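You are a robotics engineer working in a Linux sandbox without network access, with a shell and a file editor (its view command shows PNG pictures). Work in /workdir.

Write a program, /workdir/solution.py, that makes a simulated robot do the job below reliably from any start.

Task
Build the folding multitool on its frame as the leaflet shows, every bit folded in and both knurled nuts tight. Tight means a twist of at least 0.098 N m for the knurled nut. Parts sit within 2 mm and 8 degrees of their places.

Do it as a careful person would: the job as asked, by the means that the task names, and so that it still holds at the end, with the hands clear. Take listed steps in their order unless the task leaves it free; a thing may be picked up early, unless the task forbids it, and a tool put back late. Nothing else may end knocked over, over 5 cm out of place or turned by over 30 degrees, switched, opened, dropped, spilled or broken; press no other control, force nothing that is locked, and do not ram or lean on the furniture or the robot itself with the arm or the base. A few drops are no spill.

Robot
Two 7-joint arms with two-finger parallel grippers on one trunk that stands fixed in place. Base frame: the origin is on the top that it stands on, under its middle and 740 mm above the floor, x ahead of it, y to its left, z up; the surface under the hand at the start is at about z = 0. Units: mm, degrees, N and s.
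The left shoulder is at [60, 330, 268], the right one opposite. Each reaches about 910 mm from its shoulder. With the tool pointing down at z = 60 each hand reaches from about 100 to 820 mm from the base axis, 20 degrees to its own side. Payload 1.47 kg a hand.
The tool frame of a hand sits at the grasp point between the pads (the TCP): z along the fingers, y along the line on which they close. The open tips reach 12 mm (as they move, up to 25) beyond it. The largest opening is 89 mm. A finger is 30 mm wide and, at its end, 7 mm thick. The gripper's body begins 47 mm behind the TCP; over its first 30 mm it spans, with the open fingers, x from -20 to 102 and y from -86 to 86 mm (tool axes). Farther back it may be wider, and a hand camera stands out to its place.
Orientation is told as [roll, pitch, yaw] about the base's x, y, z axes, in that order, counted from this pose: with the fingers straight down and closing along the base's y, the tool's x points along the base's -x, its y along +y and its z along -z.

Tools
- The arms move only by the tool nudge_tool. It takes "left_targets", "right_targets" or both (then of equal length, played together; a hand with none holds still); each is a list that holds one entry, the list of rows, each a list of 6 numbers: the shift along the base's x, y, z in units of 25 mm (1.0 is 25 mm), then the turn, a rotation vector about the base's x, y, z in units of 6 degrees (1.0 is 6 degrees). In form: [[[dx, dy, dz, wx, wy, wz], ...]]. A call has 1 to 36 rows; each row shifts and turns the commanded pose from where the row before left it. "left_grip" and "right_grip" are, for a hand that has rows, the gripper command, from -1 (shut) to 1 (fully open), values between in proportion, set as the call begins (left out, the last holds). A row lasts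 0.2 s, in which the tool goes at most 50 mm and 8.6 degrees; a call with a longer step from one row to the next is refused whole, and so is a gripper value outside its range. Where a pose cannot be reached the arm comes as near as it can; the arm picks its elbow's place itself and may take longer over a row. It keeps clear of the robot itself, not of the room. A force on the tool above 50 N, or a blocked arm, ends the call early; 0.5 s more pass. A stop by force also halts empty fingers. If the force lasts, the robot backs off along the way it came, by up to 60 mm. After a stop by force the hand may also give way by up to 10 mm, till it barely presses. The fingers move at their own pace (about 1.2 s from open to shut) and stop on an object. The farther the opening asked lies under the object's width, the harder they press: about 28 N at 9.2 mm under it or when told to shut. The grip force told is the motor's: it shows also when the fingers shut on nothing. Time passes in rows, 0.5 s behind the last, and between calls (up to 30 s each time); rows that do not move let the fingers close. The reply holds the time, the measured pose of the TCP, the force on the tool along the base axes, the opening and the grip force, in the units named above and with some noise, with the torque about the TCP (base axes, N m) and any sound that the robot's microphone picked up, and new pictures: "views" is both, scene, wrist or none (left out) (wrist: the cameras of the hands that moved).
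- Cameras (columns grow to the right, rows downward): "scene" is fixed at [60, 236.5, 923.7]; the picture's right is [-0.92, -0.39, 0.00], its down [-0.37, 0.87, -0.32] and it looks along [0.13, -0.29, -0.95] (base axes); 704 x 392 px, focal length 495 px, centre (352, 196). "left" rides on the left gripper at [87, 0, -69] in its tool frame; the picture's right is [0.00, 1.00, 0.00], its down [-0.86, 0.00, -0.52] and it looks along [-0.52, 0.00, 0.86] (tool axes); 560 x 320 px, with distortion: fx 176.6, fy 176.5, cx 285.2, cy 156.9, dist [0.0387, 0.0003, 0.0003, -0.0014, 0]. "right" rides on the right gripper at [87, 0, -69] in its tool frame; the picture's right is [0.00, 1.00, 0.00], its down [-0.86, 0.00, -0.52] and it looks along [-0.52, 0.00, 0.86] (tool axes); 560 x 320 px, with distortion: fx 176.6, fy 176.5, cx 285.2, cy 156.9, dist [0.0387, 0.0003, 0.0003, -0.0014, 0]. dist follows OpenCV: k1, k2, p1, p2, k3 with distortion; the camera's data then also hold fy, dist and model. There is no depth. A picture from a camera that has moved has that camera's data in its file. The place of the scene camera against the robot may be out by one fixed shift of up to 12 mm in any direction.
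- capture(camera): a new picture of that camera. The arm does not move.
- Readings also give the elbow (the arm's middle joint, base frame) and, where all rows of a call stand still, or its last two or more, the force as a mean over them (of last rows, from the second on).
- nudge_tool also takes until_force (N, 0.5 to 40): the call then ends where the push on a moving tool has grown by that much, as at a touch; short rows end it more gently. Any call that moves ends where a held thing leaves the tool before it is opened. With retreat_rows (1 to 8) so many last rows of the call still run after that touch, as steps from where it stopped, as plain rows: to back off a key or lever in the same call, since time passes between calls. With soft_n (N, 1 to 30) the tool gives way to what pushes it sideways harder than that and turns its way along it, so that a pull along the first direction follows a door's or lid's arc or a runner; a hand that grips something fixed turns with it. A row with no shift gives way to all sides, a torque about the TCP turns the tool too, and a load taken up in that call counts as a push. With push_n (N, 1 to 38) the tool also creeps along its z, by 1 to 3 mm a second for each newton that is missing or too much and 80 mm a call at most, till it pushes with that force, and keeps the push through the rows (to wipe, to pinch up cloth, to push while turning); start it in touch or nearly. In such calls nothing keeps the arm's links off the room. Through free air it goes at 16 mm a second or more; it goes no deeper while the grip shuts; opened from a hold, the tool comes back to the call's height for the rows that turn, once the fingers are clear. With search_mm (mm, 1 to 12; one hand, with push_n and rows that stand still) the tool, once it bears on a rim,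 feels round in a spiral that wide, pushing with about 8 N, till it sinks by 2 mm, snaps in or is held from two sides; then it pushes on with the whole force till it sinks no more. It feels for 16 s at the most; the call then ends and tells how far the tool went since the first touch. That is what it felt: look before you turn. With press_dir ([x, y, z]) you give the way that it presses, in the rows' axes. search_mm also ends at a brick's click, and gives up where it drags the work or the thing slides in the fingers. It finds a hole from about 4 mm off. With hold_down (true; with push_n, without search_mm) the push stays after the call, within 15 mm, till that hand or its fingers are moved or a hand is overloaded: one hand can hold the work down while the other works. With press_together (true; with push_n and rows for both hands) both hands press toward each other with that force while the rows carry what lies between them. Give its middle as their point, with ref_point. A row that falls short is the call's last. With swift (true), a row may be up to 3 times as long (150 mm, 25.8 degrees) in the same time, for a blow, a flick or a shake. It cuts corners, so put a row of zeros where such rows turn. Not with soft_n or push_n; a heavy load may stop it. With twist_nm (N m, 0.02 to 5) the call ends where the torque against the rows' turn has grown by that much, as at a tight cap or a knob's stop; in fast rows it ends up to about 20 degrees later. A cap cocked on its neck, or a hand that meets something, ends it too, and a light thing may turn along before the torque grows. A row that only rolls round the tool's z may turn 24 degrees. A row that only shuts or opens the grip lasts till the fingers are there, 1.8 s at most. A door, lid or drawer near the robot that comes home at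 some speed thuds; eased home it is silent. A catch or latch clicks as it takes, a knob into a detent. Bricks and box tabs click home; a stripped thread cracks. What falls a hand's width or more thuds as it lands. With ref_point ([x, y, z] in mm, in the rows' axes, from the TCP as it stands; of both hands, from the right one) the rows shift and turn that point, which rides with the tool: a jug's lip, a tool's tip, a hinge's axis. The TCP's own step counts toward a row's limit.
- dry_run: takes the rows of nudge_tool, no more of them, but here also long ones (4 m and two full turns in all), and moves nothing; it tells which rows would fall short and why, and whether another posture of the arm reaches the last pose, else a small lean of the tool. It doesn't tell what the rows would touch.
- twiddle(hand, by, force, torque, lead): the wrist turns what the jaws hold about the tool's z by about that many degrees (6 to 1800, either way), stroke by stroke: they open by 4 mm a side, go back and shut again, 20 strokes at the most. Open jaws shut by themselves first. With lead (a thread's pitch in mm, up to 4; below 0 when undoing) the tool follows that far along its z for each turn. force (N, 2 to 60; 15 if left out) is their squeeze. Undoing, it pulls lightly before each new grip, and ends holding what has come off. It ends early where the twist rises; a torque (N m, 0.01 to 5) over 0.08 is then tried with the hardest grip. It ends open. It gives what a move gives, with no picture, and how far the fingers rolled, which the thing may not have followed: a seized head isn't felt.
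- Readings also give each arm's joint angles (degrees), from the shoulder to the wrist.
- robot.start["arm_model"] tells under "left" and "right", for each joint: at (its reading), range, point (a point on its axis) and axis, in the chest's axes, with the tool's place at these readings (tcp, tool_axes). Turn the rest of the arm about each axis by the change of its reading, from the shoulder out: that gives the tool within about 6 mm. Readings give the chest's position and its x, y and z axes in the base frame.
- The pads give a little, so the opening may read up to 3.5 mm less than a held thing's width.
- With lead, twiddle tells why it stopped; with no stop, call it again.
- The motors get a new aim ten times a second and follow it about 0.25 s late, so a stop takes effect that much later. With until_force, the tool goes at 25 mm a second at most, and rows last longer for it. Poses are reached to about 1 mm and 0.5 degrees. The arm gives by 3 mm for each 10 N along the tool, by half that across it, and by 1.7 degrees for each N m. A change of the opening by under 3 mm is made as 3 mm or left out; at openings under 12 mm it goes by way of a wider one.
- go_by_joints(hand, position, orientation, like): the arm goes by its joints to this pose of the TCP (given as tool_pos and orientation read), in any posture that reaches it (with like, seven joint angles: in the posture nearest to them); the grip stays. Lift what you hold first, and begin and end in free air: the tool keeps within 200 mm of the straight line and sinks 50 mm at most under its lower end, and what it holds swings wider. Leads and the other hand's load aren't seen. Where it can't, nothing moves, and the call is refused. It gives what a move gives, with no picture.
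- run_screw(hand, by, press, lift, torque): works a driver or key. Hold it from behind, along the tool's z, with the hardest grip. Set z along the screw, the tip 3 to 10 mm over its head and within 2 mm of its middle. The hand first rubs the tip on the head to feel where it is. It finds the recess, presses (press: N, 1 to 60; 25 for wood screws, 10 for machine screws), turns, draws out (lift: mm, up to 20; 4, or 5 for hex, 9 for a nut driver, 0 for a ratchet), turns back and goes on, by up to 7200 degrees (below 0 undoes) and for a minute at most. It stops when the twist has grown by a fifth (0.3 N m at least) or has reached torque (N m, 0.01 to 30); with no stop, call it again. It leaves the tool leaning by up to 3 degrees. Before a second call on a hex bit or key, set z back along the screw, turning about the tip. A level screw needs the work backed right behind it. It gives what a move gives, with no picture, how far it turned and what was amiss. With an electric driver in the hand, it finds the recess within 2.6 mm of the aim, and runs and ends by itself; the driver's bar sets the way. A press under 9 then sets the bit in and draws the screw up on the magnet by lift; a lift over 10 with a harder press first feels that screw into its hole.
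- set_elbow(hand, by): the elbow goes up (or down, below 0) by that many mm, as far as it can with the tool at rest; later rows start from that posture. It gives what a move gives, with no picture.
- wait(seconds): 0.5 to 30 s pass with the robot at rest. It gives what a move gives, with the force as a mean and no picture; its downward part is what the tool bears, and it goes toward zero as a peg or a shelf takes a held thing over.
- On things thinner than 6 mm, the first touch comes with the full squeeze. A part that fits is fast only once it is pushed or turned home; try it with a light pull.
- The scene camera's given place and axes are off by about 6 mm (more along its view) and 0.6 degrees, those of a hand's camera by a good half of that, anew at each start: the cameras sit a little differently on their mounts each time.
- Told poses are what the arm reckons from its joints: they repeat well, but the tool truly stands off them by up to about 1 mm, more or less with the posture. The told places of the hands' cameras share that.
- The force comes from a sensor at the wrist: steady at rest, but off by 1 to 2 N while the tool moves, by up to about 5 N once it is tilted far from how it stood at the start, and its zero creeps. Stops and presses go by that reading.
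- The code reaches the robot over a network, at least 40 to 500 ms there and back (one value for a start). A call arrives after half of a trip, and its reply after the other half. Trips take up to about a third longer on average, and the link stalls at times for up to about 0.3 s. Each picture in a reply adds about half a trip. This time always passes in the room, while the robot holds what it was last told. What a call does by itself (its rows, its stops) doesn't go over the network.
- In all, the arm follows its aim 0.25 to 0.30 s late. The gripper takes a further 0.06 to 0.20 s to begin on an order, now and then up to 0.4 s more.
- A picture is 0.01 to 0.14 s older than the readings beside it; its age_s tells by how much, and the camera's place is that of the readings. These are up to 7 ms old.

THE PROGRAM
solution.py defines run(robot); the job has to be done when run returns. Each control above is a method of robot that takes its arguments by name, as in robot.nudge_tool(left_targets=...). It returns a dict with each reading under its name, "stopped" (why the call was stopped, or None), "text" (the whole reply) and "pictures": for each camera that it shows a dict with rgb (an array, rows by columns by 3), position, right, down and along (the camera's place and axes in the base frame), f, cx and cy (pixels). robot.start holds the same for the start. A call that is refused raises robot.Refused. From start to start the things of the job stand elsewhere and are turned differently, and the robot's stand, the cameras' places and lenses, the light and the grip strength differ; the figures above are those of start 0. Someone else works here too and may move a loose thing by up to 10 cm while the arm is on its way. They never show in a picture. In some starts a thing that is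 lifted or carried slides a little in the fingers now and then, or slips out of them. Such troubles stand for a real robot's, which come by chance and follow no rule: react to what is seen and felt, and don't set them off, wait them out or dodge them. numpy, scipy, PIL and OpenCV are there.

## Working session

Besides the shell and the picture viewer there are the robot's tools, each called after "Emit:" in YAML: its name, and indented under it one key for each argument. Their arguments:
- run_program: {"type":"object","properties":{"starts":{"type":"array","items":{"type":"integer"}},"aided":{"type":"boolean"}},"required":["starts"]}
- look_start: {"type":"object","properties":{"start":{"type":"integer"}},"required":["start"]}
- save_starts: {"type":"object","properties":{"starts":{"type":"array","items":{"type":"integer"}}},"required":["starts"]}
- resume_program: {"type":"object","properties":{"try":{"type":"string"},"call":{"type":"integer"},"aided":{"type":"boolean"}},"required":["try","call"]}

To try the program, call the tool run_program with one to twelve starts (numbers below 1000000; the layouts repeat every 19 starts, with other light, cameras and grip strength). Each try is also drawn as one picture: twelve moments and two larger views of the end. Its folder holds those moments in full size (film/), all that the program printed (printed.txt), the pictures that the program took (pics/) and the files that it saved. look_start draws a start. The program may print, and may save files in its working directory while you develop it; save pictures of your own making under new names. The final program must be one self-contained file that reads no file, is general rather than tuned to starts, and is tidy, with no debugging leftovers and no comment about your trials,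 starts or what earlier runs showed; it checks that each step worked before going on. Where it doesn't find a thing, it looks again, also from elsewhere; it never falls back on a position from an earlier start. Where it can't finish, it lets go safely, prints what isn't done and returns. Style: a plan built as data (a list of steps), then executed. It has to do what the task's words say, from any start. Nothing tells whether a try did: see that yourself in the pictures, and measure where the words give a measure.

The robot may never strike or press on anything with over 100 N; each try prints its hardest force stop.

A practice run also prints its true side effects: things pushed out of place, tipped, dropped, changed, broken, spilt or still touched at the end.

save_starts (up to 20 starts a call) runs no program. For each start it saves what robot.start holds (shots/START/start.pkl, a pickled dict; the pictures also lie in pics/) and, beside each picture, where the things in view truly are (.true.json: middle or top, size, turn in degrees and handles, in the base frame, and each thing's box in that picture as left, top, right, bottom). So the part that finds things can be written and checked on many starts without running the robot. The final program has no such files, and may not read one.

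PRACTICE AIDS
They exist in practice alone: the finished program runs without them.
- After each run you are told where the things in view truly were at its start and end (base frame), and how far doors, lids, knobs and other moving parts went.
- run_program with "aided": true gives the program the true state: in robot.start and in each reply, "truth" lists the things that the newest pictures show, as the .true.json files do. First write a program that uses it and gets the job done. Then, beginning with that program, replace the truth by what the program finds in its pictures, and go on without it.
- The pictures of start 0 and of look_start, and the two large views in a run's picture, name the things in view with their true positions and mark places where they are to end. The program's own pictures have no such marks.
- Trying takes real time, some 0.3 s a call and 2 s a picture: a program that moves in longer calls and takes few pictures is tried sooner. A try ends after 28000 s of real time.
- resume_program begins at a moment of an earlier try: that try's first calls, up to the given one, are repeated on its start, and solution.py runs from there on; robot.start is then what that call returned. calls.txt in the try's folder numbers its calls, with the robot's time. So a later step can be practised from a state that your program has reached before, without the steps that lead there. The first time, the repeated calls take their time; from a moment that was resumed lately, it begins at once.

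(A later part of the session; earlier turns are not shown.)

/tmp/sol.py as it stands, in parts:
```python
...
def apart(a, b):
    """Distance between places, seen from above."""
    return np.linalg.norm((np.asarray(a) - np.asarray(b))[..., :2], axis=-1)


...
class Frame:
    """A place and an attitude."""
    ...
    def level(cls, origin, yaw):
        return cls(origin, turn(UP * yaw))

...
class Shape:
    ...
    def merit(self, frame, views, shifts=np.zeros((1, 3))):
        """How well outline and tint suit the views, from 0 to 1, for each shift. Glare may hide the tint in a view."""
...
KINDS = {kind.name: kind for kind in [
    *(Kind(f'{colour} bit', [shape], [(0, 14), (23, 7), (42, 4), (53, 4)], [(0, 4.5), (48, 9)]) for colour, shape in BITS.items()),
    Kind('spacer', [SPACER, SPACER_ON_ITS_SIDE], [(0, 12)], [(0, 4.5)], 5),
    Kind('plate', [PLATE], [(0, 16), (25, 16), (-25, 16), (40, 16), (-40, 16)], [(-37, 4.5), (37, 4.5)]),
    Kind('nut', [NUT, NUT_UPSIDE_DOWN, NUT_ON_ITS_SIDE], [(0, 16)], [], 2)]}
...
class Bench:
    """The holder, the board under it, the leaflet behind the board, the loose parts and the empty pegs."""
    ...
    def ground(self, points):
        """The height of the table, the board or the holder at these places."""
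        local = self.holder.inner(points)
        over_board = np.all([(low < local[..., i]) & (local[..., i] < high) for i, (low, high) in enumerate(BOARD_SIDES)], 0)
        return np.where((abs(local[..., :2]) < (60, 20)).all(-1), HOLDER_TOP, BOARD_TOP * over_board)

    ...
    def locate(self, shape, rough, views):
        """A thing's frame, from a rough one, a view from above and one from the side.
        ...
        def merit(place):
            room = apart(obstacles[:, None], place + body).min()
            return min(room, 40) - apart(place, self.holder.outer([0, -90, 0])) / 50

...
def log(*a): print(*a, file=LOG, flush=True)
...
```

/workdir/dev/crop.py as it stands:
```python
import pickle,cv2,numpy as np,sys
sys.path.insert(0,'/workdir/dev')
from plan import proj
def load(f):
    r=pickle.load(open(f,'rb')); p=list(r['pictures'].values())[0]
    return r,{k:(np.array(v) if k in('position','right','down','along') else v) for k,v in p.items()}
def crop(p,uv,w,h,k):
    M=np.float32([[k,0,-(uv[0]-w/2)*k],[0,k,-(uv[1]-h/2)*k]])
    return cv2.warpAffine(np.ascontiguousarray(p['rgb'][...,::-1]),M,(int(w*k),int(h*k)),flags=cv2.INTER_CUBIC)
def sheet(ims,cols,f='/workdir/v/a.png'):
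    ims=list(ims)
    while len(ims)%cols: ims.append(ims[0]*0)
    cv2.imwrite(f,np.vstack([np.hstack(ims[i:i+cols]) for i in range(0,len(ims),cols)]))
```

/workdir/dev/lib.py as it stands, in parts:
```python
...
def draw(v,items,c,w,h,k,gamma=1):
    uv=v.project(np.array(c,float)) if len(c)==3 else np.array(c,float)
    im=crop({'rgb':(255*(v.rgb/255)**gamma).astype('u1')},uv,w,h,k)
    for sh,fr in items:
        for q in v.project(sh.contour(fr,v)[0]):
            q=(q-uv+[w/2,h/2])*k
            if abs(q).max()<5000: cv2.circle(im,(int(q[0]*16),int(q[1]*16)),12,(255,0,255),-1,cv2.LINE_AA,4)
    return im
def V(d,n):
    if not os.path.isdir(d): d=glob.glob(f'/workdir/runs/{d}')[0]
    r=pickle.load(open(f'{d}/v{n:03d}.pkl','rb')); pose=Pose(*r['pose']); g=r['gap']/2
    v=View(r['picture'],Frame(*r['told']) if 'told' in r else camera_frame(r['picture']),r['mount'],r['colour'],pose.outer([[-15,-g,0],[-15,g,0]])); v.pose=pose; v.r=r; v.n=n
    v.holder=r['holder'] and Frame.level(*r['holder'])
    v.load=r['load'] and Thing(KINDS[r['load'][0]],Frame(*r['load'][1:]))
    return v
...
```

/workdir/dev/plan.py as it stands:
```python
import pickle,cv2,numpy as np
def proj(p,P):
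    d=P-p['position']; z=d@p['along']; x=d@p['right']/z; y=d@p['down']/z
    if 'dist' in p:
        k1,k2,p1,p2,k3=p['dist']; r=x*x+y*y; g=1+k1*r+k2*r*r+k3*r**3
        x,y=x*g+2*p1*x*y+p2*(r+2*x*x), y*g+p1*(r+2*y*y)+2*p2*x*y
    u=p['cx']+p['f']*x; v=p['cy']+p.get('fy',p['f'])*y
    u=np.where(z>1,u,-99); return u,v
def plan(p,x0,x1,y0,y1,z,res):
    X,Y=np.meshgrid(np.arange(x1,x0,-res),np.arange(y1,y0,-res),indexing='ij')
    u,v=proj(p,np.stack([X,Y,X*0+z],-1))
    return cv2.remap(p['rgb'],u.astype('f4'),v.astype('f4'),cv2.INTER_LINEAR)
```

```bash
cd /workdir && ls shots | tr '\n' ' '; echo; cat dev/exp8.py; cat dev/nutonly.py; cat dev/nuts.sh; cat dev/t_nut.py; cat dev/lib.py dev/ed.py; python3 - <<'E'
import json,glob,numpy as np
for s in range(19):
    f=glob.glob(f'shots/{s}/pics/*.true.json')
    seen={}
    for g in f:
        d=json.load(open(g))
        L=d if isinstance(d,list) else d.get('things',d)
        for t in L:
            seen[(t['name'],tuple(np.round(t['centre'])))]=t
    print(s,[ (k[0][:6],tuple(int(x) for x in k[1]),t.get('tilt')) for k,t in seen.items() if 'nut' in k[0]])
E
```

```text
0 1 10 11 12 13 14 15 16 17 18 2 3 4 5 6 7 8 9 

import re
def run(robot):
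    job = Job(robot); job.withdraw(); foot = ARM_FEET['right']
    for hand in job.hands:
        for pitch in (0, -15, -24, -32, 25, 40, 55):
            out = []
            for off in (0, 30, 60, -30):
                yaw = off + (180 if pitch <= 0 else 0)
                corner = np.array([15 * np.sign(pitch), 0, 0])
                def at(d, z):
                    p = Pose(foot + [d, 0, z], hand.spin_for(yaw, foot + [d, 0, 0]), pitch * heading(yaw + 90))
                    return p.shifted(-p.axes @ corner)
                first = waypoints([hand.aim, at(230, 100), at(180, 1)], 400.0, 60.0)
                ds = list(range(160, 110, -10)) + list(range(110, 60, -2))
                way = (first + [at(d, 1) for d in ds])[:37]
                text = robot.dry_run(**{f'{hand.name}_targets': [rows_along(way)]})['text']
                m = re.search(r'\(row (\d+): ([^;]*);', text)
                i = m and int(m.group(1)) - len(first)
                out.append('ok' if not m else '%s:%s' % (ds[i] if i >= 0 else 'early', m.group(2)[-9:]))
            print(hand.name, pitch, out)
        job.park(hand)

import os; log('CWD', os.getcwd())
LAID = []
def pick_and_lay(job):
    hand = job.pick(KINDS['nut']); job.lay_down(hand); t = job.bench.loose.pop(); job.bench.missing[KINDS['nut']] -= 1
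    LAID.append(t.frame.origin); job.bench.pegs = np.concatenate([job.bench.pegs, job.bench.holder.inner(t.body())])
@hook(Bench, 'spot')
def _(old, b, *a): return [s for s in old(b, *a) if all(apart(s[1].origin, p) > 20 for p in LAID)]
_plan = make_plan
def make_plan(): return _plan()[:2] + [Step('pick nut', pick_and_lay, (), False)] * 2
TRIES = 4
#!/bin/bash
awk '/== pick_and_lay/{f=1} f' /workdir/runs/$1/log.txt | grep -vE "^    [lr] t|  view|== recover" | awk '/NOREACH/{n++; next} {if(n) print "  (" n " noreach)"; n=0; print}' | sed -E 's/ +/ /g' | head -${2:-30} | cut -c1-130
from lib import *
import re
from multiprocessing import Pool
def cases():
    out=[]
    for d in sorted(glob.glob('/workdir/runs/0[2-9]*')):
        if not os.path.exists(d+'/log.txt') or d[14:17]<'020': continue
        for l in open(d+'/log.txt'):
            m=re.match(r'MEAS nut \d True \S+ \[([^]]*)\].*\[(\d+), (\d+)\] TRUE \[([^]]*)\] y\S+ t(\d+)',l)
            if m:
                T=np.array([float(x) for x in m.group(4).split(',')]); P=np.array([float(x) for x in m.group(1).split()])
                if apart(T,P)<6: out.append((d,int(m.group(2)),int(m.group(3)),T,int(m.group(5))))
    return out
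def models(L,r,H=10.5):
    return (Shape(steely, [(0, 0, 7)], [arc(0, 5.2, 0), arc(0, 7.9, L, z=L-H)], H, 0, 7.1), NUT_UPSIDE_DOWN,
            Roller(steely, [(-L/2, 7.9), (L/2, 7.9), (H-L/2, r)], 360))
def job(c):
    d,a,b,T,t=c; vs=[V(d,a),V(d,b)]; B=Bench(); B.holder=vs[0].holder; out=[]
    for M in MODELS:
        r=[]
        for s in M:
            f=B.locate(s,Frame.level(T+[1,-1,5],0),vs); r.append('%.2f'%s.merit(f,vs)[0])
        k={0:0,180:1}.get(t,2)
        if k==2: r.append('z%.1f'%(f.origin[2]-B.ground(f.origin)))
        out.append(' '.join(r))
    return '%s %d t%d: '%(d[14:],a,t)+' | '.join(out)
MODELS=[(NUT,NUT_UPSIDE_DOWN,NUT_ON_ITS_SIDE),models(8.2,5.2),models(9,5.2),models(9.6,5.2,11)]
if __name__=='__main__':
    C=cases(); side=[c for c in C if 45<c[4]<135]; up=[c for c in C if c[4]<5][::7]; down=[c for c in C if c[4]>170][::4]
    for r in Pool(2).map(job,side+up+down): print(r)
import sys,glob,pickle,time,os
sys.path.insert(0,'/workdir/dev')
exec(''.join(open(f).read() for f in sorted(glob.glob('/workdir/src/*.py'))))
from crop import load,crop,sheet
np.set_printoptions(precision=2,suppress=True,linewidth=170)
def oldview(f,mount=np.zeros(6),bc=None):
    r,p=load(f); h=list(r['pictures'])[0]; s=r['state']
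    A=Rotation.from_euler('xyz',s[h+'_orientation'],degrees=True).as_matrix()
    g=s[h+'_finger_gap']/2
    c=Frame(s[h+'_tool_pos'],A).outer([[-15,-g,-25.2],[-15,g,-25.2]])
    return View(p,camera_frame(p),mount,bc,c),r,h
def draw(v,items,c,w,h,k,gamma=1):
    uv=v.project(np.array(c,float)) if len(c)==3 else np.array(c,float)
    im=crop({'rgb':(255*(v.rgb/255)**gamma).astype('u1')},uv,w,h,k)
    for sh,fr in items:
        for q in v.project(sh.contour(fr,v)[0]):
            q=(q-uv+[w/2,h/2])*k
            if abs(q).max()<5000: cv2.circle(im,(int(q[0]*16),int(q[1]*16)),12,(255,0,255),-1,cv2.LINE_AA,4)
    return im
def V(d,n):
    if not os.path.isdir(d): d=glob.glob(f'/workdir/runs/{d}')[0]
    r=pickle.load(open(f'{d}/v{n:03d}.pkl','rb')); pose=Pose(*r['pose']); g=r['gap']/2
    v=View(r['picture'],Frame(*r['told']) if 'told' in r else camera_frame(r['picture']),r['mount'],r['colour'],pose.outer([[-15,-g,0],[-15,g,0]])); v.pose=pose; v.r=r; v.n=n
    v.holder=r['holder'] and Frame.level(*r['holder'])
    v.load=r['load'] and Thing(KINDS[r['load'][0]],Frame(*r['load'][1:]))
    return v
def full(v): return np.ascontiguousarray(v.rgb[...,::-1].astype('u1'))
def sub(f,*pairs):
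    s=open(f).read()
    for a,b in zip(pairs[::2],pairs[1::2]):
        assert s.count(a)==1,(f,a,s.count(a))
        s=s.replace(a,b)
    open(f,'w').write(s)
def between(f,a,b,new):
    s=open(f).read(); i=s.index(a); j=s.index(b,i) if b else len(s)
    open(f,'w').write(s[:i]+new+s[j:])
0 [('knurle', (119, 100, 5), 0), ('knurle', (406, -182, 14), 0)]
1 [('knurle', (158, -186, 5), 0), ('knurle', (436, -109, 14), 0)]
2 [('knurle', (461, 45, 14), 0), ('knurle', (205, -31, 14), 0)]
3 [('knurle', (218, 86, 14), 0), ('knurle', (115, -81, 5), 0)]
4 [('knurle', (176, 40, 5), 180), ('knurle', (432, -294, 14), 0)]
5 [('knurle', (407, -216, 14), 0), ('knurle', (201, 61, 14), 0)]
6 [('knurle', (231, 42, 14), 0), ('knurle', (178, -268, 5), 180)]
7 [('knurle', (389, -395, 5), 0), ('knurle', (218, 0, 14), 0)]
8 [('knurle', (310, -135, 14), 0), ('knurle', (292, -206, 14), 0)]
9 [('knurle', (118, -175, 5), 0), ('knurle', (8, -117, 5), 0)]
10 [('knurle', (415, -139, 14), 0), ('knurle', (224, -145, 14), 0)]
11 [('knurle', (150, -332, 5), 0), ('knurle', (236, -86, 14), 0)]
12 [('knurle', (194, -226, 14), 0), ('knurle', (299, -110, 14), 0)]
13 [('knurle', (442, -145, 14), 0), ('knurle', (168, -220, 5), 0)]
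14 [('knurle', (293, -201, 14), 0), ('knurle', (308, 23, 14), 0)]
15 [('knurle', (371, -212, 14), 0), ('knurle', (244, -311, 5), 0)]
16 [('knurle', (397, -27, 14), 0), ('knurle', (412, 88, 14), 0)]
17 [('knurle', (25, -199, 5), 0), ('knurle', (261, -237, 14), 0)]
18 [('knurle', (196, -79, 14), 0), ('knurle', (392, -248, 14), 0)]
```

```bash
cd /workdir && ls shots/9/pics; cat runs/029_start11/printed.txt; dev/nuts.sh 028_start9 60; dev/nuts.sh 028_start11 40; dev/nuts.sh 028_start17 40
```

```text
000_left.json
000_left.png
000_left.true.json
000_right.json
000_right.png
000_right.true.json
000_scene.json
000_scene.png
000_scene.true.json
right 0 ['160:shoulder)', '160:shoulder)', '160:shoulder)', '160:shoulder)']
right -15 ["110:ot's body", "120:ot's body", "150:ot's body", "120:ot's body"]
right -24 ["90:ot's body", "110:ot's body", "130:ot's body", "110:ot's body"]
right -32 ["80:ot's body", "108:ot's body", "130:ot's body", "110:ot's body"]
right 25 ["130:ot's body", "130:ot's body", "130:ot's body", "120:ot's body"]
right 40 ["96:ot's body", "106:ot's body", "130:ot's body", "106:ot's body"]
right 55 ["70:ot's body", "98:ot's body", "120:ot's body", "98:ot's body"]
left 0 ['early:other arm', 'early:other arm', 'early:other arm', 'early:other arm']
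left -15 ['early:other arm', 'early:other arm', 'early:other arm', 'early:other arm']
left -24 ['early:stretched', "110:ot's body", "130:ot's body", 'early:stretched']
left -32 ['early:stretched', "110:ot's body", "130:ot's body", 'early:stretched']
left 25 ['early:stretched', "130:ot's body", "130:ot's body", 'early:stretched']
left 40 ['early:stretched', "106:ot's body", "130:ot's body", 'early:stretched']
left 55 ['early:stretched', "98:ot's body", "120:ot's body", 'early:stretched']
== pick_and_lay
 (99 noreach)
GRASP left [ 123.85 -184.76 11.64] 105 lean 25 gap 27 cost 21.8 False
MEAS nut 0 True 1.90 [ 118.36 -174.57 10.5 ] y0.0 t0.0 [24, 25] TRUE [118.0, -175.0, 5.0] y-43.0 t0
 (73 noreach)
GRASP left [ 121.91 -187.7 7.14] 105 lean 25 gap 27 cost 18.9 False
 (148 noreach)
TROUBLE there is no room to lay the nut down
 (147 noreach)
TROUBLE there is no room to lay the nut down
== pick_and_lay
 (3 noreach)
TROUBLE the left arm fell short of its aim
 (147 noreach)
TROUBLE there is no room to lay the nut down
== pick_and_lay
 (3 noreach)
TROUBLE the left arm fell short of its aim
 (147 noreach)
TROUBLE there is no room to lay the nut down
== pick_and_lay
 (3 noreach)
TROUBLE the left arm fell short of its aim
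 (147 noreach)
TROUBLE there is no room to lay the nut down
== pick_and_lay
 (3 noreach)
TROUBLE the left arm fell short of its aim
 (147 noreach)
TROUBLE there is no room to lay the nut down
== pick_and_lay
 (3 noreach)
TROUBLE the left arm fell short of its aim
 (147 noreach)
TROUBLE there is no room to lay the nut down
== pick_and_lay
 (3 noreach)
TROUBLE the left arm fell short of its aim
 (147 noreach)
TROUBLE there is no room to lay the nut down
== pick_and_lay
 (3 noreach)
TROUBLE the left arm fell short of its aim
 (147 noreach)
TROUBLE there is no room to lay the nut down
== pick_and_lay
GRASP left [235.08 -85.13 9.8 ] 90 lean 0 gap 27 cost 17.3 False
MEAS nut 0 True 1.81 [236.42 -85.65 19.5 ] y0.0 t0.0 [24, 25] TRUE [236.0, -86.0, 14.0] y-76.0 t0
MEAS spacer 0 True 1.64 [ 244.16 -112.4 20.96] y0.0 t0.0 [24, 25] TRUE [243.0, -115.0, 24.0] y-90.0 t0
GRASP left [236.42 -85.65 10.5 ] 90 lean 0 gap 27 cost 0.7 True
LETGO nut foot 10.1 F [-0.4, -0.2, -0.4]
== pick_and_lay
 (230 noreach)
GRASP right [ 146.61 -326.12 17.59] -15 lean 55 gap 27 cost 26.0 False
MEAS nut 0 True 1.90 [ 149.57 -332.68 10.5 ] y0.0 t0.0 [26, 27] TRUE [150.0, -332.0, 5.0] y1.0 t0
 (484 noreach)
TROUBLE the nut lies out of reach
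== pick_and_lay
STOCK [('nut', 0.82, 154, -328), ('nut', 0.29, 304, 210)]
 (238 noreach)
GRASP right [ 146.21 -328.07 17.59] 0 lean 55 gap 27 cost 26.3 False
 (1 noreach)
MEAS nut 0 True 1.86 [ 149.39 -332.27 10.5 ] y0.0 t0.0 [33, 34] TRUE [150.0, -332.0, 5.0] y1.0 t0
 (484 noreach)
TROUBLE the nut lies out of reach
== pick_and_lay
STOCK [('nut', 0.86, 154, -328), ('nut', 0.21, 305, 206)]
 (348 noreach)
GRASP left [ 145.73 -330.4 17.59] 15 lean 55 gap 27 cost 28.6 False
MEAS nut 0 True 1.91 [ 149.7 -332.16 10.5 ] y0.0 t0.0 [40, 41] TRUE [150.0, -332.0, 5.0] y1.0 t0
 (348 noreach)
GRASP right [ 141.39 -334.41 13.09] -345 lean 55 gap 27 cost 29.0 False
MEAS nut 0 True 1.88 [ 149.59 -332.71 10.5 ] y0.0 t0.0 [42, 43] TRUE [150.0, -332.0, 5.0] y1.0 t0
 (484 noreach)
TROUBLE the nut lies out of reach
== pick_and_lay
STOCK [('nut', 0.79, 153, -327), ('nut', 0.24, 248, 87)]
 (348 noreach)
GRASP left [ 145.58 -329.66 17.59] 15 lean 55 gap 27 cost 28.6 False
MEAS nut 0 True 1.87 [ 149.49 -332.18 10.5 ] y0.0 t0.0 [49, 50] TRUE [150.0, -332.0, 5.0] y1.0 t0
 (469 noreach)
GRASP right [ 141.17 -329.98 13.09] -15 lean 55 gap 27 cost 41.0 False
MEAS nut 0 True 1.92 [ 149.7 -332.13 10.5 ] y0.0 t0.0 [51, 52] TRUE [150.0, -332.0, 5.0] y1.0 t0
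 (484 noreach)
TROUBLE the nut lies out of reach
== pick_and_lay
GRASP right [ 260.75 -236.57 9.8 ] -90 lean 0 gap 27 cost 16.0 False
MEAS nut 0 True 1.81 [ 261.13 -236.54 19.5 ] y0.0 t0.0 [24, 25] TRUE [261.0, -237.0, 14.0] y61.0 t0
MEAS spacer 0 True 1.60 [ 243.54 -211.8 18.62] y0.0 t0.0 [24, 25] TRUE [243.0, -210.0, 24.0] y-90.0 t0
GRASP right [ 261.13 -236.54 10.5 ] -90 lean 0 gap 27 cost -1.2 True
LETGO nut foot 10.6 F [0.3, 0.8, 0.2]
== pick_and_lay
 (96 noreach)
GRASP right [ 46. -200.46 11.64] -210 lean 25 gap 27 cost 21.8 False
MEAS nut 0 True 1.89 [ 25.71 -198.65 10.5 ] y0.0 t0.0 [26, 27] TRUE [25.0, -199.0, 5.0] y-126.0 t0
 (96 noreach)
GRASP right [ 37.52 -205.38 7.14] -210 lean 25 gap 27 cost 18.8 False
LETGO nut foot 10.7 F [0.1, 0.7, 0.2]
GRASP right [200.46 -53.82 10.5 ] -90 lean 0 gap 27 cost 3.3 True
MEAS nut 0 True 1.81 [200.21 -54.21 19.5 ] y0.0 t0.0 [28, 29] TRUE [200.0, -54.0, 14.0] y-54.0 t0
GRASP right [200.21 -54.21 10.5 ] -90 lean 0 gap 27 cost 0.3 True
LETGO nut foot 10.6 F [0.1, 0.4, 0.3]
```

View /workdir/shots/9/pics/000_scene.png

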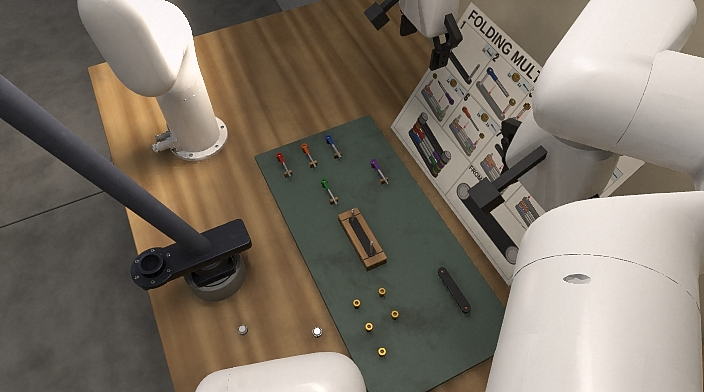

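```bash
cd /workdir && awk '/== pick_and_lay/{f=1} f' runs/028_start9/log.txt | grep -n "" | awk -F: '{print}' | grep -vE "NOREACH" | sed -n 1,45p | cut -c1-210; awk '/== pick_and_lay/{f=1} f' runs/028_start9/log.txt | grep NOREACH | sed -E 's/.*would fall short: //; s/[0-9]+/N/g' | cut -c1-150 | sort | uniq -c | sort -rn | head -20
```

```text
1:== pick_and_lay
101:GRASP left [ 123.85 -184.76   11.64] 105 lean 25 gap 27 cost 21.8 False
102:    l t140 [300.2  -0.4  81.8] 92.2 [-4.1 -0.9] F [-0.3, 0.1, 0.1] M [-0.01, -0.05, 0.01] g 54.9 0.0 E [77, 297, 563] J [32, -3, 22, 144, 5, 36, -38] 
103:    l t143 [ 120.4 -169.8   82.2] 105.1 [-24.  -7.] F [-1.2, -0.2, 1.0] M [0.09, -0.15, 0.08] g 54.9 0.1 E [101, 251, 552] J [41, 8, 39, 141, -43, 10, 44] 
104:    l t144 [ 120.1 -170.    82.4] 105.2 [-24.5  -6.8] F [-1.0, -0.3, 0.9] M [0.1, -0.14, 0.08] g 54.9 0.0 E [101, 252, 552] J [41, 8, 38, 141, -44, 9, 45] 
105:  view 24
106:    l t146 [100.6 -97.7  83.3] 105.2 [-24.6  -6.8] F [-0.7, -0.6, 1.0] M [0.15, -0.09, 0.06] g 54.9 0.1 E [36, 310, 564] J [49, -8, 37, 159, -6, 3, 18] 
107:    l t147 [100.6 -98.   82. ] 105.2 [-23.9  -6.5] F [-0.5, -0.4, 1.1] M [0.12, -0.06, 0.04] g 54.9 0.2 E [37, 308, 564] J [50, -8, 36, 158, -6, 4, 18] 
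108:  view 25
109:MEAS nut 0 True 1.90 [ 118.36 -174.57   10.5 ] y0.0 t0.0 [24, 25] TRUE [118.0, -175.0, 5.0] y-43.0 t0
183:GRASP left [ 121.91 -187.7     7.14] 105 lean 25 gap 27 cost 18.9 False
185:    l t162 [299.7   0.3  83. ] 105.2 [-24.   -6.4] F [-0.9, -0.5, 1.3] M [0.14, -0.11, 0.07] g 26.7 0.0 E [81, 347, 564] J [80, -12, -27, 160, 28, 8, -49] 
186:    l t165 [ 120.9 -180.2   82.1] 105.2 [-24.2  -6.5] F [-0.6, -0.4, 0.8] M [0.1, -0.08, 0.06] g 26.7 0.1 E [73, 241, 552] J [82, 7, 0, 141, -22, 7, 28] 
187:    l t166 [ 121.2 -180.2   76.6] 105.3 [-24.2  -6.5] F [-0.6, -0.7, 1.1] M [0.17, -0.07, 0.06] g 26.7 0.0 E [74, 237, 550] J [82, 8, -1, 141, -23, 6, 29] 
188:    l t169 [ 120.9 -179.2   23.6] 105.2 [-24.2  -6.5] F [-0.9, -0.7, 0.9] M [0.14, -0.12, 0.07] g 26.7 0.1 E [67, 191, 531] J [92, 18, -13, 140, -33, -3, 39] 
189:    l t170 [ 121.3 -182.3   18.3] 105.2 [-24.2  -6.5] F [-0.8, -0.6, 1.0] M [0.14, -0.1, 0.07] g 26.7 0.1 E [66, 185, 528] J [92, 19, -14, 140, -33, -4, 39] 
190:    l t173 [ 121.3 -182.    18. ] 105.2 [-24.2  -6.5] F [-0.7, -0.5, 0.9] M [0.12, -0.09, 0.06] g 26.7 0.1 E [66, 185, 528] J [92, 19, -14, 140, -33, -4, 39] 
191:    l t175 [ 120.8 -182.6   18. ] 105.3 [-24.2  -6.5] F [-1.1, -0.5, 1.1] M [0.13, -0.14, 0.08] g 26.7 0.0 E [66, 185, 528] J [93, 19, -14, 139, -33, -4, 39] 
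192:    l t178 [ 122.2 -187.     6.6] 105.3 [-24.2  -6.5] F [-0.9, -0.7, 0.9] M [0.14, -0.12, 0.07] g 26.7 0.1 E [64, 172, 521] J [93, 22, -15, 138, -33, -5, 40] 
193:    l t179 [ 122.1 -188.     6.8] 105.2 [-23.8  -6.7] F [-0.5, -0.7, 1.8] M [0.15, -0.1, 0.06] g 15.5 27.8 E [64, 173, 521] J [93, 22, -14, 138, -33, -4, 40] 
194:    l t181 [ 121.8 -187.6    9.7] 105.1 [-23.8  -6.6] F [-0.8, -0.6, 0.8] M [0.14, -0.1, 0.06] g 15.5 27.8 E [65, 175, 522] J [93, 21, -14, 138, -33, -4, 39] 
195:    l t182 [ 122.2 -187.1   15.3] 105.1 [-23.8  -6.6] F [-1.0, -0.6, 1.1] M [0.15, -0.13, 0.07] g 15.5 28.1 E [67, 180, 525] J [92, 20, -12, 138, -33, -3, 39] 
196:    l t184 [ 122.1 -187.4   79.8] 105.1 [-23.9  -6.7] F [-0.9, -0.5, 0.7] M [0.11, -0.13, 0.07] g 15.5 27.7 E [75, 234, 549] J [81, 9, 1, 139, -24, 8, 29] 
197:    l t184 [ 122.  -187.4   79.5] 105.1 [-23.9  -6.7] F [-0.8, -0.5, 0.7] M [0.12, -0.11, 0.06] g 15.5 28.0 E [75, 234, 549] J [81, 9, 1, 139, -24, 8, 29] 
198:    l t185 [ 122.  -187.5   79.6] 105.1 [-23.9  -6.7] F [-0.8, -0.6, 0.9] M [0.14, -0.11, 0.06] g 15.5 27.8 E [75, 234, 549] J [81, 9, 1, 139, -24, 8, 29] 
346:TROUBLE there is no room to lay the nut down
347:== recover there is no room to lay the nut down
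348:    l t206 [ 122.  -187.5   79.6] 105.1 [-23.9  -6.7] F [-0.5, -0.4, 0.9] M [0.12, -0.07, 0.04] g 15.5 27.8 E [75, 234, 549] J [81, 9, 1, 139, -24, 8, 29] 
349:    l t207 [ 122.  -187.5   79.6] 105.1 [-23.9  -6.7] F [-0.8, -0.6, 0.7] M [0.13, -0.11, 0.06] g 15.5 28.0 E [75, 234, 549] J [81, 9, 1, 139, -24, 8, 29] 
350:    l t208 [ 122.  -187.5   79.6] 105.1 [-23.9  -6.7] F [-0.8, -0.5, 1.0] M [0.13, -0.11, 0.06] g 15.5 27.5 E [75, 234, 549] J [81, 9, 1, 139, -24, 8, 29] 
351:    l t209 [ 122.  -187.5   79.6] 105.1 [-23.9  -6.7] F [-0.7, -0.8, 0.7] M [0.15, -0.1, 0.06] g 15.5 27.7 E [75, 234, 549] J [81, 9, 1, 139, -24, 8, 29] 
352:    l t210 [ 122.  -187.5   79.6] 105.1 [-23.9  -6.7] F [-0.7, -0.7, 1.2] M [0.18, -0.09, 0.06] g 15.5 27.9 E [75, 234, 549] J [81, 9, 1, 139, -24, 8, 29] 
353:    l t211 [ 122.  -187.5   79.6] 105.1 [-23.9  -6.7] F [-0.8, -0.5, 1.1] M [0.14, -0.1, 0.06] g 15.5 27.8 E [75, 234, 549] J [81, 9, 1, 139, -24, 8, 29] 
501:TROUBLE there is no room to lay the nut down
502:== pick_and_lay
506:    l t233 [ 122.  -187.5   79.6] 105.1 [-23.9  -6.7] F [-0.9, -0.7, 0.9] M [0.14, -0.12, 0.07] g 15.5 28.2 E [75, 234, 549] J [81, 9, 1, 139, -24, 8, 29] 
507:TROUBLE the left arm fell short of its aim
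508:== recover the left arm fell short of its aim
509:    l t234 [ 122.  -187.5   79.6] 105.1 [-23.9  -6.7] F [-0.8, -0.4, 1.0] M [0.11, -0.1, 0.05] g 15.5 27.6 E [75, 234, 549] J [81, 9, 1, 139, -24, 8, 29] 
510:    l t235 [ 122.  -187.5   79.6] 105.1 [-23.9  -6.7] F [-0.9, -0.6, 1.1] M [0.15, -0.12, 0.07] g 15.5 27.7 E [75, 234, 549] J [81, 9, 1, 139, -24, 8, 29] 
511:    l t236 [ 122.  -187.5   79.6] 105.1 [-23.9  -6.7] F [-1.0, -0.6, 0.9] M [0.13, -0.13, 0.07] g 15.5 27.8 E [75, 234, 549] J [81, 9, 1, 139, -24, 8, 29] 
512:    l t236 [ 122.  -187.5   79.6] 105.1 [-23.9  -6.7] F [-0.8, -0.6, 1.0] M [0.13, -0.1, 0.06] g 15.5 28.5 E [75, 234, 549] J [81, 9, 1, 139, -24, 8, 29] 
513:    l t237 [ 122.  -187.5   79.6] 105.1 [-23.9  -6.7] F [-0.9, -0.8, 1.0] M [0.17, -0.11, 0.07] g 15.5 27.6 E [75, 234, 549] J [81, 9, 1, 139, -24, 8, 29] 
514:    l t238 [ 122.  -187.5   79.6] 105.1 [-23.9  -6.7] F [-0.7, -0.3, 1.0] M [0.11, -0.09, 0.05] g 15.5 27.9 E [75, 234, 549] J [81, 9, 1, 139, -24, 8, 29] 
662:TROUBLE there is no room to lay the nut down
   1349 row N (row N: the arm would meet the other arm; short by N.N mm and N.N degrees; another posture of the arm reaches the last pose)
    161 row N, N (row N: the arm would meet the other arm; short by N.N mm and N.N degrees; no clear posture reaches the last pose from here; it does with the
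      3 row N, N, N (row N: joint N at its end (N is at the shoulder); short by N.N mm and N.N degrees; no clear posture reaches the last pose from here; it d
      2 row N, N, N, N (row N: joint N, N at its end (N is at the shoulder); short by N.N mm and N.N degrees; no clear posture reaches the last pose from here
      1 row N, N (row N: the arm would meet the robot's body; short by N.N mm and N.N degrees; no clear posture reaches the last pose from here; it does with 
      1 row N, N (row N: joint N at its end (N is at the shoulder); short by N.N mm and N.N degrees; no clear posture reaches the last pose from here; it does
```

```bash
cd /workdir && python3 - <<'E'
import pickle,numpy as np
s=pickle.load(open('shots/9/start.pkl','rb'))
print(s['arm_model']['right'])
E
cat runs/028_start11/log.txt | grep NOREACH | sed -E 's/.*would fall short: //; s/[0-9]+/N/g' | cut -c1-170 | sort | uniq -c | sort -rn | head -12
```

```text
{'at': [73.84, -42.81, -43.03, 128.34, -27.97, 86.43, -138.5], 'range': [[-175.0, 175.0], [-116.0, 118.0], [-175.0, 175.0], [-3.0, 181.0], [-175.0, 175.0], [-95.0, 178.0], [-175.0, 175.0]], 'point': [[60.0, -330.0, 0.0], [60.0, -330.0, 0.0], [4.6, -521.3, 215.0], [46.8, -504.2, 241.0], [330.4, -302.2, 287.1], [330.4, -302.2, 287.1], [387.4, -252.5, 189.9]], 'axis': [[0.0, 0.0, 1.0], [-0.9605, 0.2783, 0.0], [-0.1892, -0.6528, 0.7336], [-0.5628, 0.6843, 0.4638], [0.7485, 0.6599, -0.0654], [-0.6615, 0.7499, -0.0048], [0.0008, -0.0056, -1.0]], 'slides': [False, False, False, False, False, False, False], 'tcp': [387.6, -253.3, 40.1], 'tool_axes': [[-1.0, 0.0013, -0.0008], [0.0013, 1.0, -0.0056], [0.0008, -0.0056, -1.0]]}
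   1580 row N, N (row N: the arm would meet the robot's body; short by N.N mm and N.N degrees; no clear posture reaches the last pose from here)
    792 row N, N (row N: the arm would meet the other arm; short by N.N mm and N.N degrees; no clear posture reaches the last pose from here)
    733 row N, N, N (row N: the arm would meet the other arm; short by N.N mm and N.N degrees; no clear posture reaches the last pose from here)
    127 row N, N, N (row N: the arm would meet the robot's body; short by N.N mm and N.N degrees; no clear posture reaches the last pose from here)
    120 row N, N, N, N (row N: the arm would meet the other arm; short by N.N mm and N.N degrees; no clear posture reaches the last pose from here)
     99 row N, N (row N: the arm would meet the robot's body; short by N.N mm and N.N degrees; no clear posture reaches the last pose from here; it does with the tool turned by [
     66 row N, N (row N: the arm would meet the other arm; short by N.N mm and N.N degrees; no clear posture reaches the last pose from here; it does with the tool turned by [-N.
     50 row N, N, N (row N: the arm is stretched; short by N.N mm and N.N degrees; no clear posture reaches the last pose from here)
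     41 row N, N, N, N, N (row N: joint N at its end (N is at the shoulder); short by N.N mm and N.N degrees; no clear posture reaches the last pose from here)
     40 row N (row N: the arm would meet the robot's body; short by N.N mm and N.N degrees; no clear posture reaches the last pose from here; it does with the tool turned by [-N.
     36 row N, N, N, N (row N: joint N at its end (N is at the shoulder); short by N.N mm and N.N degrees; no clear posture reaches the last pose from here)
     26 row N, N, N, N, N (row N: the arm would meet the other arm; short by N.N mm and N.N degrees; no clear posture reaches the last pose from here)
```

```bash
cd /workdir && cat > dev/t_nut.py <<'E'
from lib import *
import re
from multiprocessing import Pool
def cases():
    out=[]
    for d in sorted(glob.glob('/workdir/runs/0[2-9]*')):
        if not os.path.exists(d+'/log.txt') or d[14:17]<'020': continue
        for l in open(d+'/log.txt'):
            m=re.match(r'MEAS nut \d True \S+ \[([^]]*)\].*\[(\d+), (\d+)\] TRUE \[([^]]*)\] y(\S+) t(\d+)',l)
            if m:
                T=np.array([float(x) for x in m.group(4).split(',')]); P=np.array([float(x) for x in m.group(1).split()])
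                if apart(T,P)<6: out.append((d,int(m.group(2)),int(m.group(3)),T,int(m.group(6))))
    return out
def job(c):
    d,a,b,T,t=c; vs=[V(d,a),V(d,b)]; B=Bench(); B.holder=vs[0].holder; r=[]
    for s in KINDS['nut'].shapes:
        f=B.locate(s,Frame.level(T+[1,-1,5],0),vs); r.append('%.2f(%.2f %.2f z%.1f)'%(s.merit(f,vs)[0],s.merit(f,vs[:1])[0],s.merit(f,vs[1:])[0],f.origin[2]-B.ground(f.origin)))
    return '%-12s %3d t%3d: '%(d[14:],a,t)+' | '.join(r)+' yaw %.0f'%f.yaw
if __name__=='__main__':
    C=cases(); side=[c for c in C if 45<c[4]<135]; up=[c for c in C if c[4]<5][::3]; down=[c for c in C if c[4]>170][::2]
    for r in Pool(2).map(job,side+up+down): print(r)
E
time python3 dev/t_nut.py
```

```text
023_start4    65 t 90: 0.58(0.57 0.58 z10.5) | 0.52(0.53 0.47 z10.5) | 0.61(0.65 0.55 z15.8) yaw -146
023_start4    67 t 90: 0.59(0.56 0.56 z10.5) | 0.61(0.51 0.63 z10.5) | 0.63(0.66 0.60 z15.8) yaw -147
028_start4    29 t 90: 0.57(0.59 0.56 z10.5) | 0.50(0.54 0.46 z10.5) | 0.64(0.68 0.54 z15.8) yaw 139
028_start4    31 t 90: 0.60(0.51 0.63 z10.5) | 0.62(0.55 0.62 z10.5) | 0.71(0.66 0.70 z13.5) yaw 137
028_start4    42 t 90: 0.46(0.45 0.41 z10.5) | 0.34(0.37 0.28 z10.5) | 0.64(0.64 0.61 z15.8) yaw 133
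028_start4    44 t 90: 0.67(0.54 0.68 z10.5) | 0.65(0.52 0.69 z10.5) | 0.66(0.56 0.69 z11.6) yaw 134
028_start6    30 t 90: 0.57(0.58 0.55 z10.5) | 0.42(0.46 0.32 z10.5) | 0.68(0.74 0.59 z15.8) yaw 51
028_start6    32 t 90: 0.54(0.45 0.56 z14.2) | 0.61(0.47 0.66 z10.5) | 0.70(0.58 0.75 z11.9) yaw 48
028_start6    38 t 90: 0.47(0.51 0.40 z10.5) | 0.48(0.45 0.48 z10.5) | 0.64(0.66 0.61 z15.8) yaw -42
028_start6    40 t 90: 0.67(0.55 0.68 z10.5) | 0.67(0.47 0.76 z10.5) | 0.64(0.54 0.67 z15.8) yaw -50
023_start3    68 t  0: 0.80(0.89 0.68 z10.5) | 0.77(0.76 0.74 z10.5) | 0.76(0.82 0.56 z15.8) yaw 105
023_start4    72 t  0: 0.85(0.92 0.75 z10.5) | 0.72(0.80 0.59 z10.5) | 0.68(0.74 0.47 z15.8) yaw -0
025_start3     1 t  0: 0.78(0.84 0.70 z10.5) | 0.72(0.69 0.73 z10.5) | 0.72(0.76 0.51 z15.8) yaw 93
026_start0    63 t  0: 0.84(0.93 0.75 z10.5) | 0.73(0.80 0.65 z10.5) | 0.69(0.74 0.55 z15.8) yaw 38
026_start1    85 t  0: 0.77(0.88 0.64 z10.5) | 0.73(0.76 0.67 z10.5) | 0.63(0.72 0.42 z15.8) yaw -165
026_start14   70 t  0: 0.79(0.86 0.69 z10.5) | 0.69(0.75 0.61 z10.5) | 0.58(0.72 0.31 z15.8) yaw 135
027_start1    90 t  0: 0.81(0.90 0.70 z10.5) | 0.79(0.74 0.81 z7.4) | 0.62(0.74 0.31 z15.8) yaw -18
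027_start11   65 t  0: 0.84(0.91 0.75 z10.5) | 0.73(0.78 0.67 z10.5) | 0.68(0.73 0.55 z15.8) yaw 106
027_start11   78 t  0: 0.84(0.93 0.73 z10.5) | 0.74(0.80 0.64 z10.5) | 0.62(0.76 0.30 z15.8) yaw -51
027_start12   73 t  0: 0.78(0.89 0.66 z10.5) | 0.77(0.73 0.81 z7.4) | 0.66(0.74 0.44 z15.8) yaw 79
027_start17   49 t  0: 0.70(0.77 0.61 z10.5) | 0.72(0.72 0.69 z10.5) | 0.64(0.73 0.29 z15.8) yaw 101
027_start17   82 t  0: 0.82(0.94 0.64 z10.5) | 0.73(0.81 0.58 z10.5) | 0.65(0.76 0.37 z15.8) yaw 48
027_start2    68 t  0: 0.81(0.80 0.83 z10.5) | 0.65(0.66 0.65 z10.5) | 0.63(0.65 0.53 z15.8) yaw 141
027_start8    28 t  0: 0.76(0.89 0.58 z10.5) | 0.68(0.76 0.56 z10.5) | 0.69(0.77 0.43 z15.8) yaw 145
027_start9    68 t  0: 0.83(0.88 0.78 z10.5) | 0.72(0.76 0.69 z10.5) | 0.61(0.69 0.49 z15.8) yaw 72
027_start9    74 t  0: 0.79(0.79 0.75 z10.5) | 0.79(0.78 0.78 z5.7) | 0.62(0.69 0.35 z15.8) yaw -61
028_start11   33 t  0: 0.86(0.91 0.77 z10.5) | 0.69(0.66 0.72 z10.5) | 0.71(0.74 0.55 z15.8) yaw -40
028_start11   49 t  0: 0.87(0.89 0.82 z10.5) | 0.62(0.63 0.60 z2.9) | 0.73(0.78 0.59 z15.8) yaw 34
028_start13   26 t  0: 0.82(0.91 0.66 z10.5) | 0.74(0.77 0.64 z10.5) | 0.60(0.66 0.36 z15.8) yaw 153
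028_start15   36 t  0: 0.91(0.93 0.88 z10.5) | 0.62(0.60 0.64 z10.5) | 0.75(0.77 0.70 z15.8) yaw 7
028_start17   26 t  0: 0.89(0.84 0.92 z10.5) | 0.64(0.70 0.57 z10.5) | 0.68(0.69 0.67 z15.8) yaw -26
028_start3    26 t  0: 0.84(0.92 0.72 z10.5) | 0.71(0.79 0.59 z10.5) | 0.66(0.73 0.45 z15.8) yaw 163
028_start9    24 t  0: 0.90(0.91 0.87 z10.5) | 0.65(0.70 0.57 z10.5) | 0.70(0.76 0.59 z15.8) yaw -68
023_start4    61 t180: 0.73(0.75 0.70 z10.5) | 0.88(0.84 0.89 z10.5) | 0.73(0.73 0.60 z15.8) yaw -139
027_start6    67 t180: 0.71(0.74 0.67 z10.5) | 0.94(0.90 0.96 z10.5) | 0.76(0.78 0.70 z15.8) yaw 11
028_start4    25 t180: 0.72(0.73 0.69 z10.5) | 0.90(0.84 0.94 z10.5) | 0.73(0.74 0.60 z15.8) yaw 132
028_start6    26 t180: 0.71(0.74 0.67 z10.5) | 0.93(0.88 0.97 z10.5) | 0.77(0.78 0.72 z15.8) yaw 20
028_start6    34 t180: 0.66(0.73 0.54 z10.5) | 0.89(0.84 0.90 z10.5) | 0.65(0.70 0.48 z15.8) yaw 24
real	0m14.314s
user	0m26.344s
sys	0m0.525s
```

```bash
cd /workdir && cat dev/crop.py && cat > dev/t_nutpic.py <<'E'
from t_nut import *
C=cases(); side=[c for c in C if 45<c[4]<135]; up=[c for c in C if c[4]<5][::6][:10]; down=[c for c in C if c[4]>170][:10]
rows=[]
for group in (side,up,down):
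    for k in (1,2):
        ims=[]
        for c in group:
            v=V(c[0],c[k]); ims.append(draw(v,[],c[3],32,32,5))
        while len(ims)<10: ims.append(ims[0]*0)
        rows.append(np.hstack(ims))
cv2.imwrite('/tmp/n.png',np.vstack(rows))
E
python3 dev/t_nutpic.py
```

```text
import pickle,cv2,numpy as np,sys
sys.path.insert(0,'/workdir/dev')
from plan import proj
def load(f):
    r=pickle.load(open(f,'rb')); p=list(r['pictures'].values())[0]
    return r,{k:(np.array(v) if k in('position','right','down','along') else v) for k,v in p.items()}
def crop(p,uv,w,h,k):
    M=np.float32([[k,0,-(uv[0]-w/2)*k],[0,k,-(uv[1]-h/2)*k]])
    return cv2.warpAffine(np.ascontiguousarray(p['rgb'][...,::-1]),M,(int(w*k),int(h*k)),flags=cv2.INTER_CUBIC)
def sheet(ims,cols,f='/workdir/v/a.png'):
    ims=list(ims)
    while len(ims)%cols: ims.append(ims[0]*0)
    cv2.imwrite(f,np.vstack([np.hstack(ims[i:i+cols]) for i in range(0,len(ims),cols)]))
```

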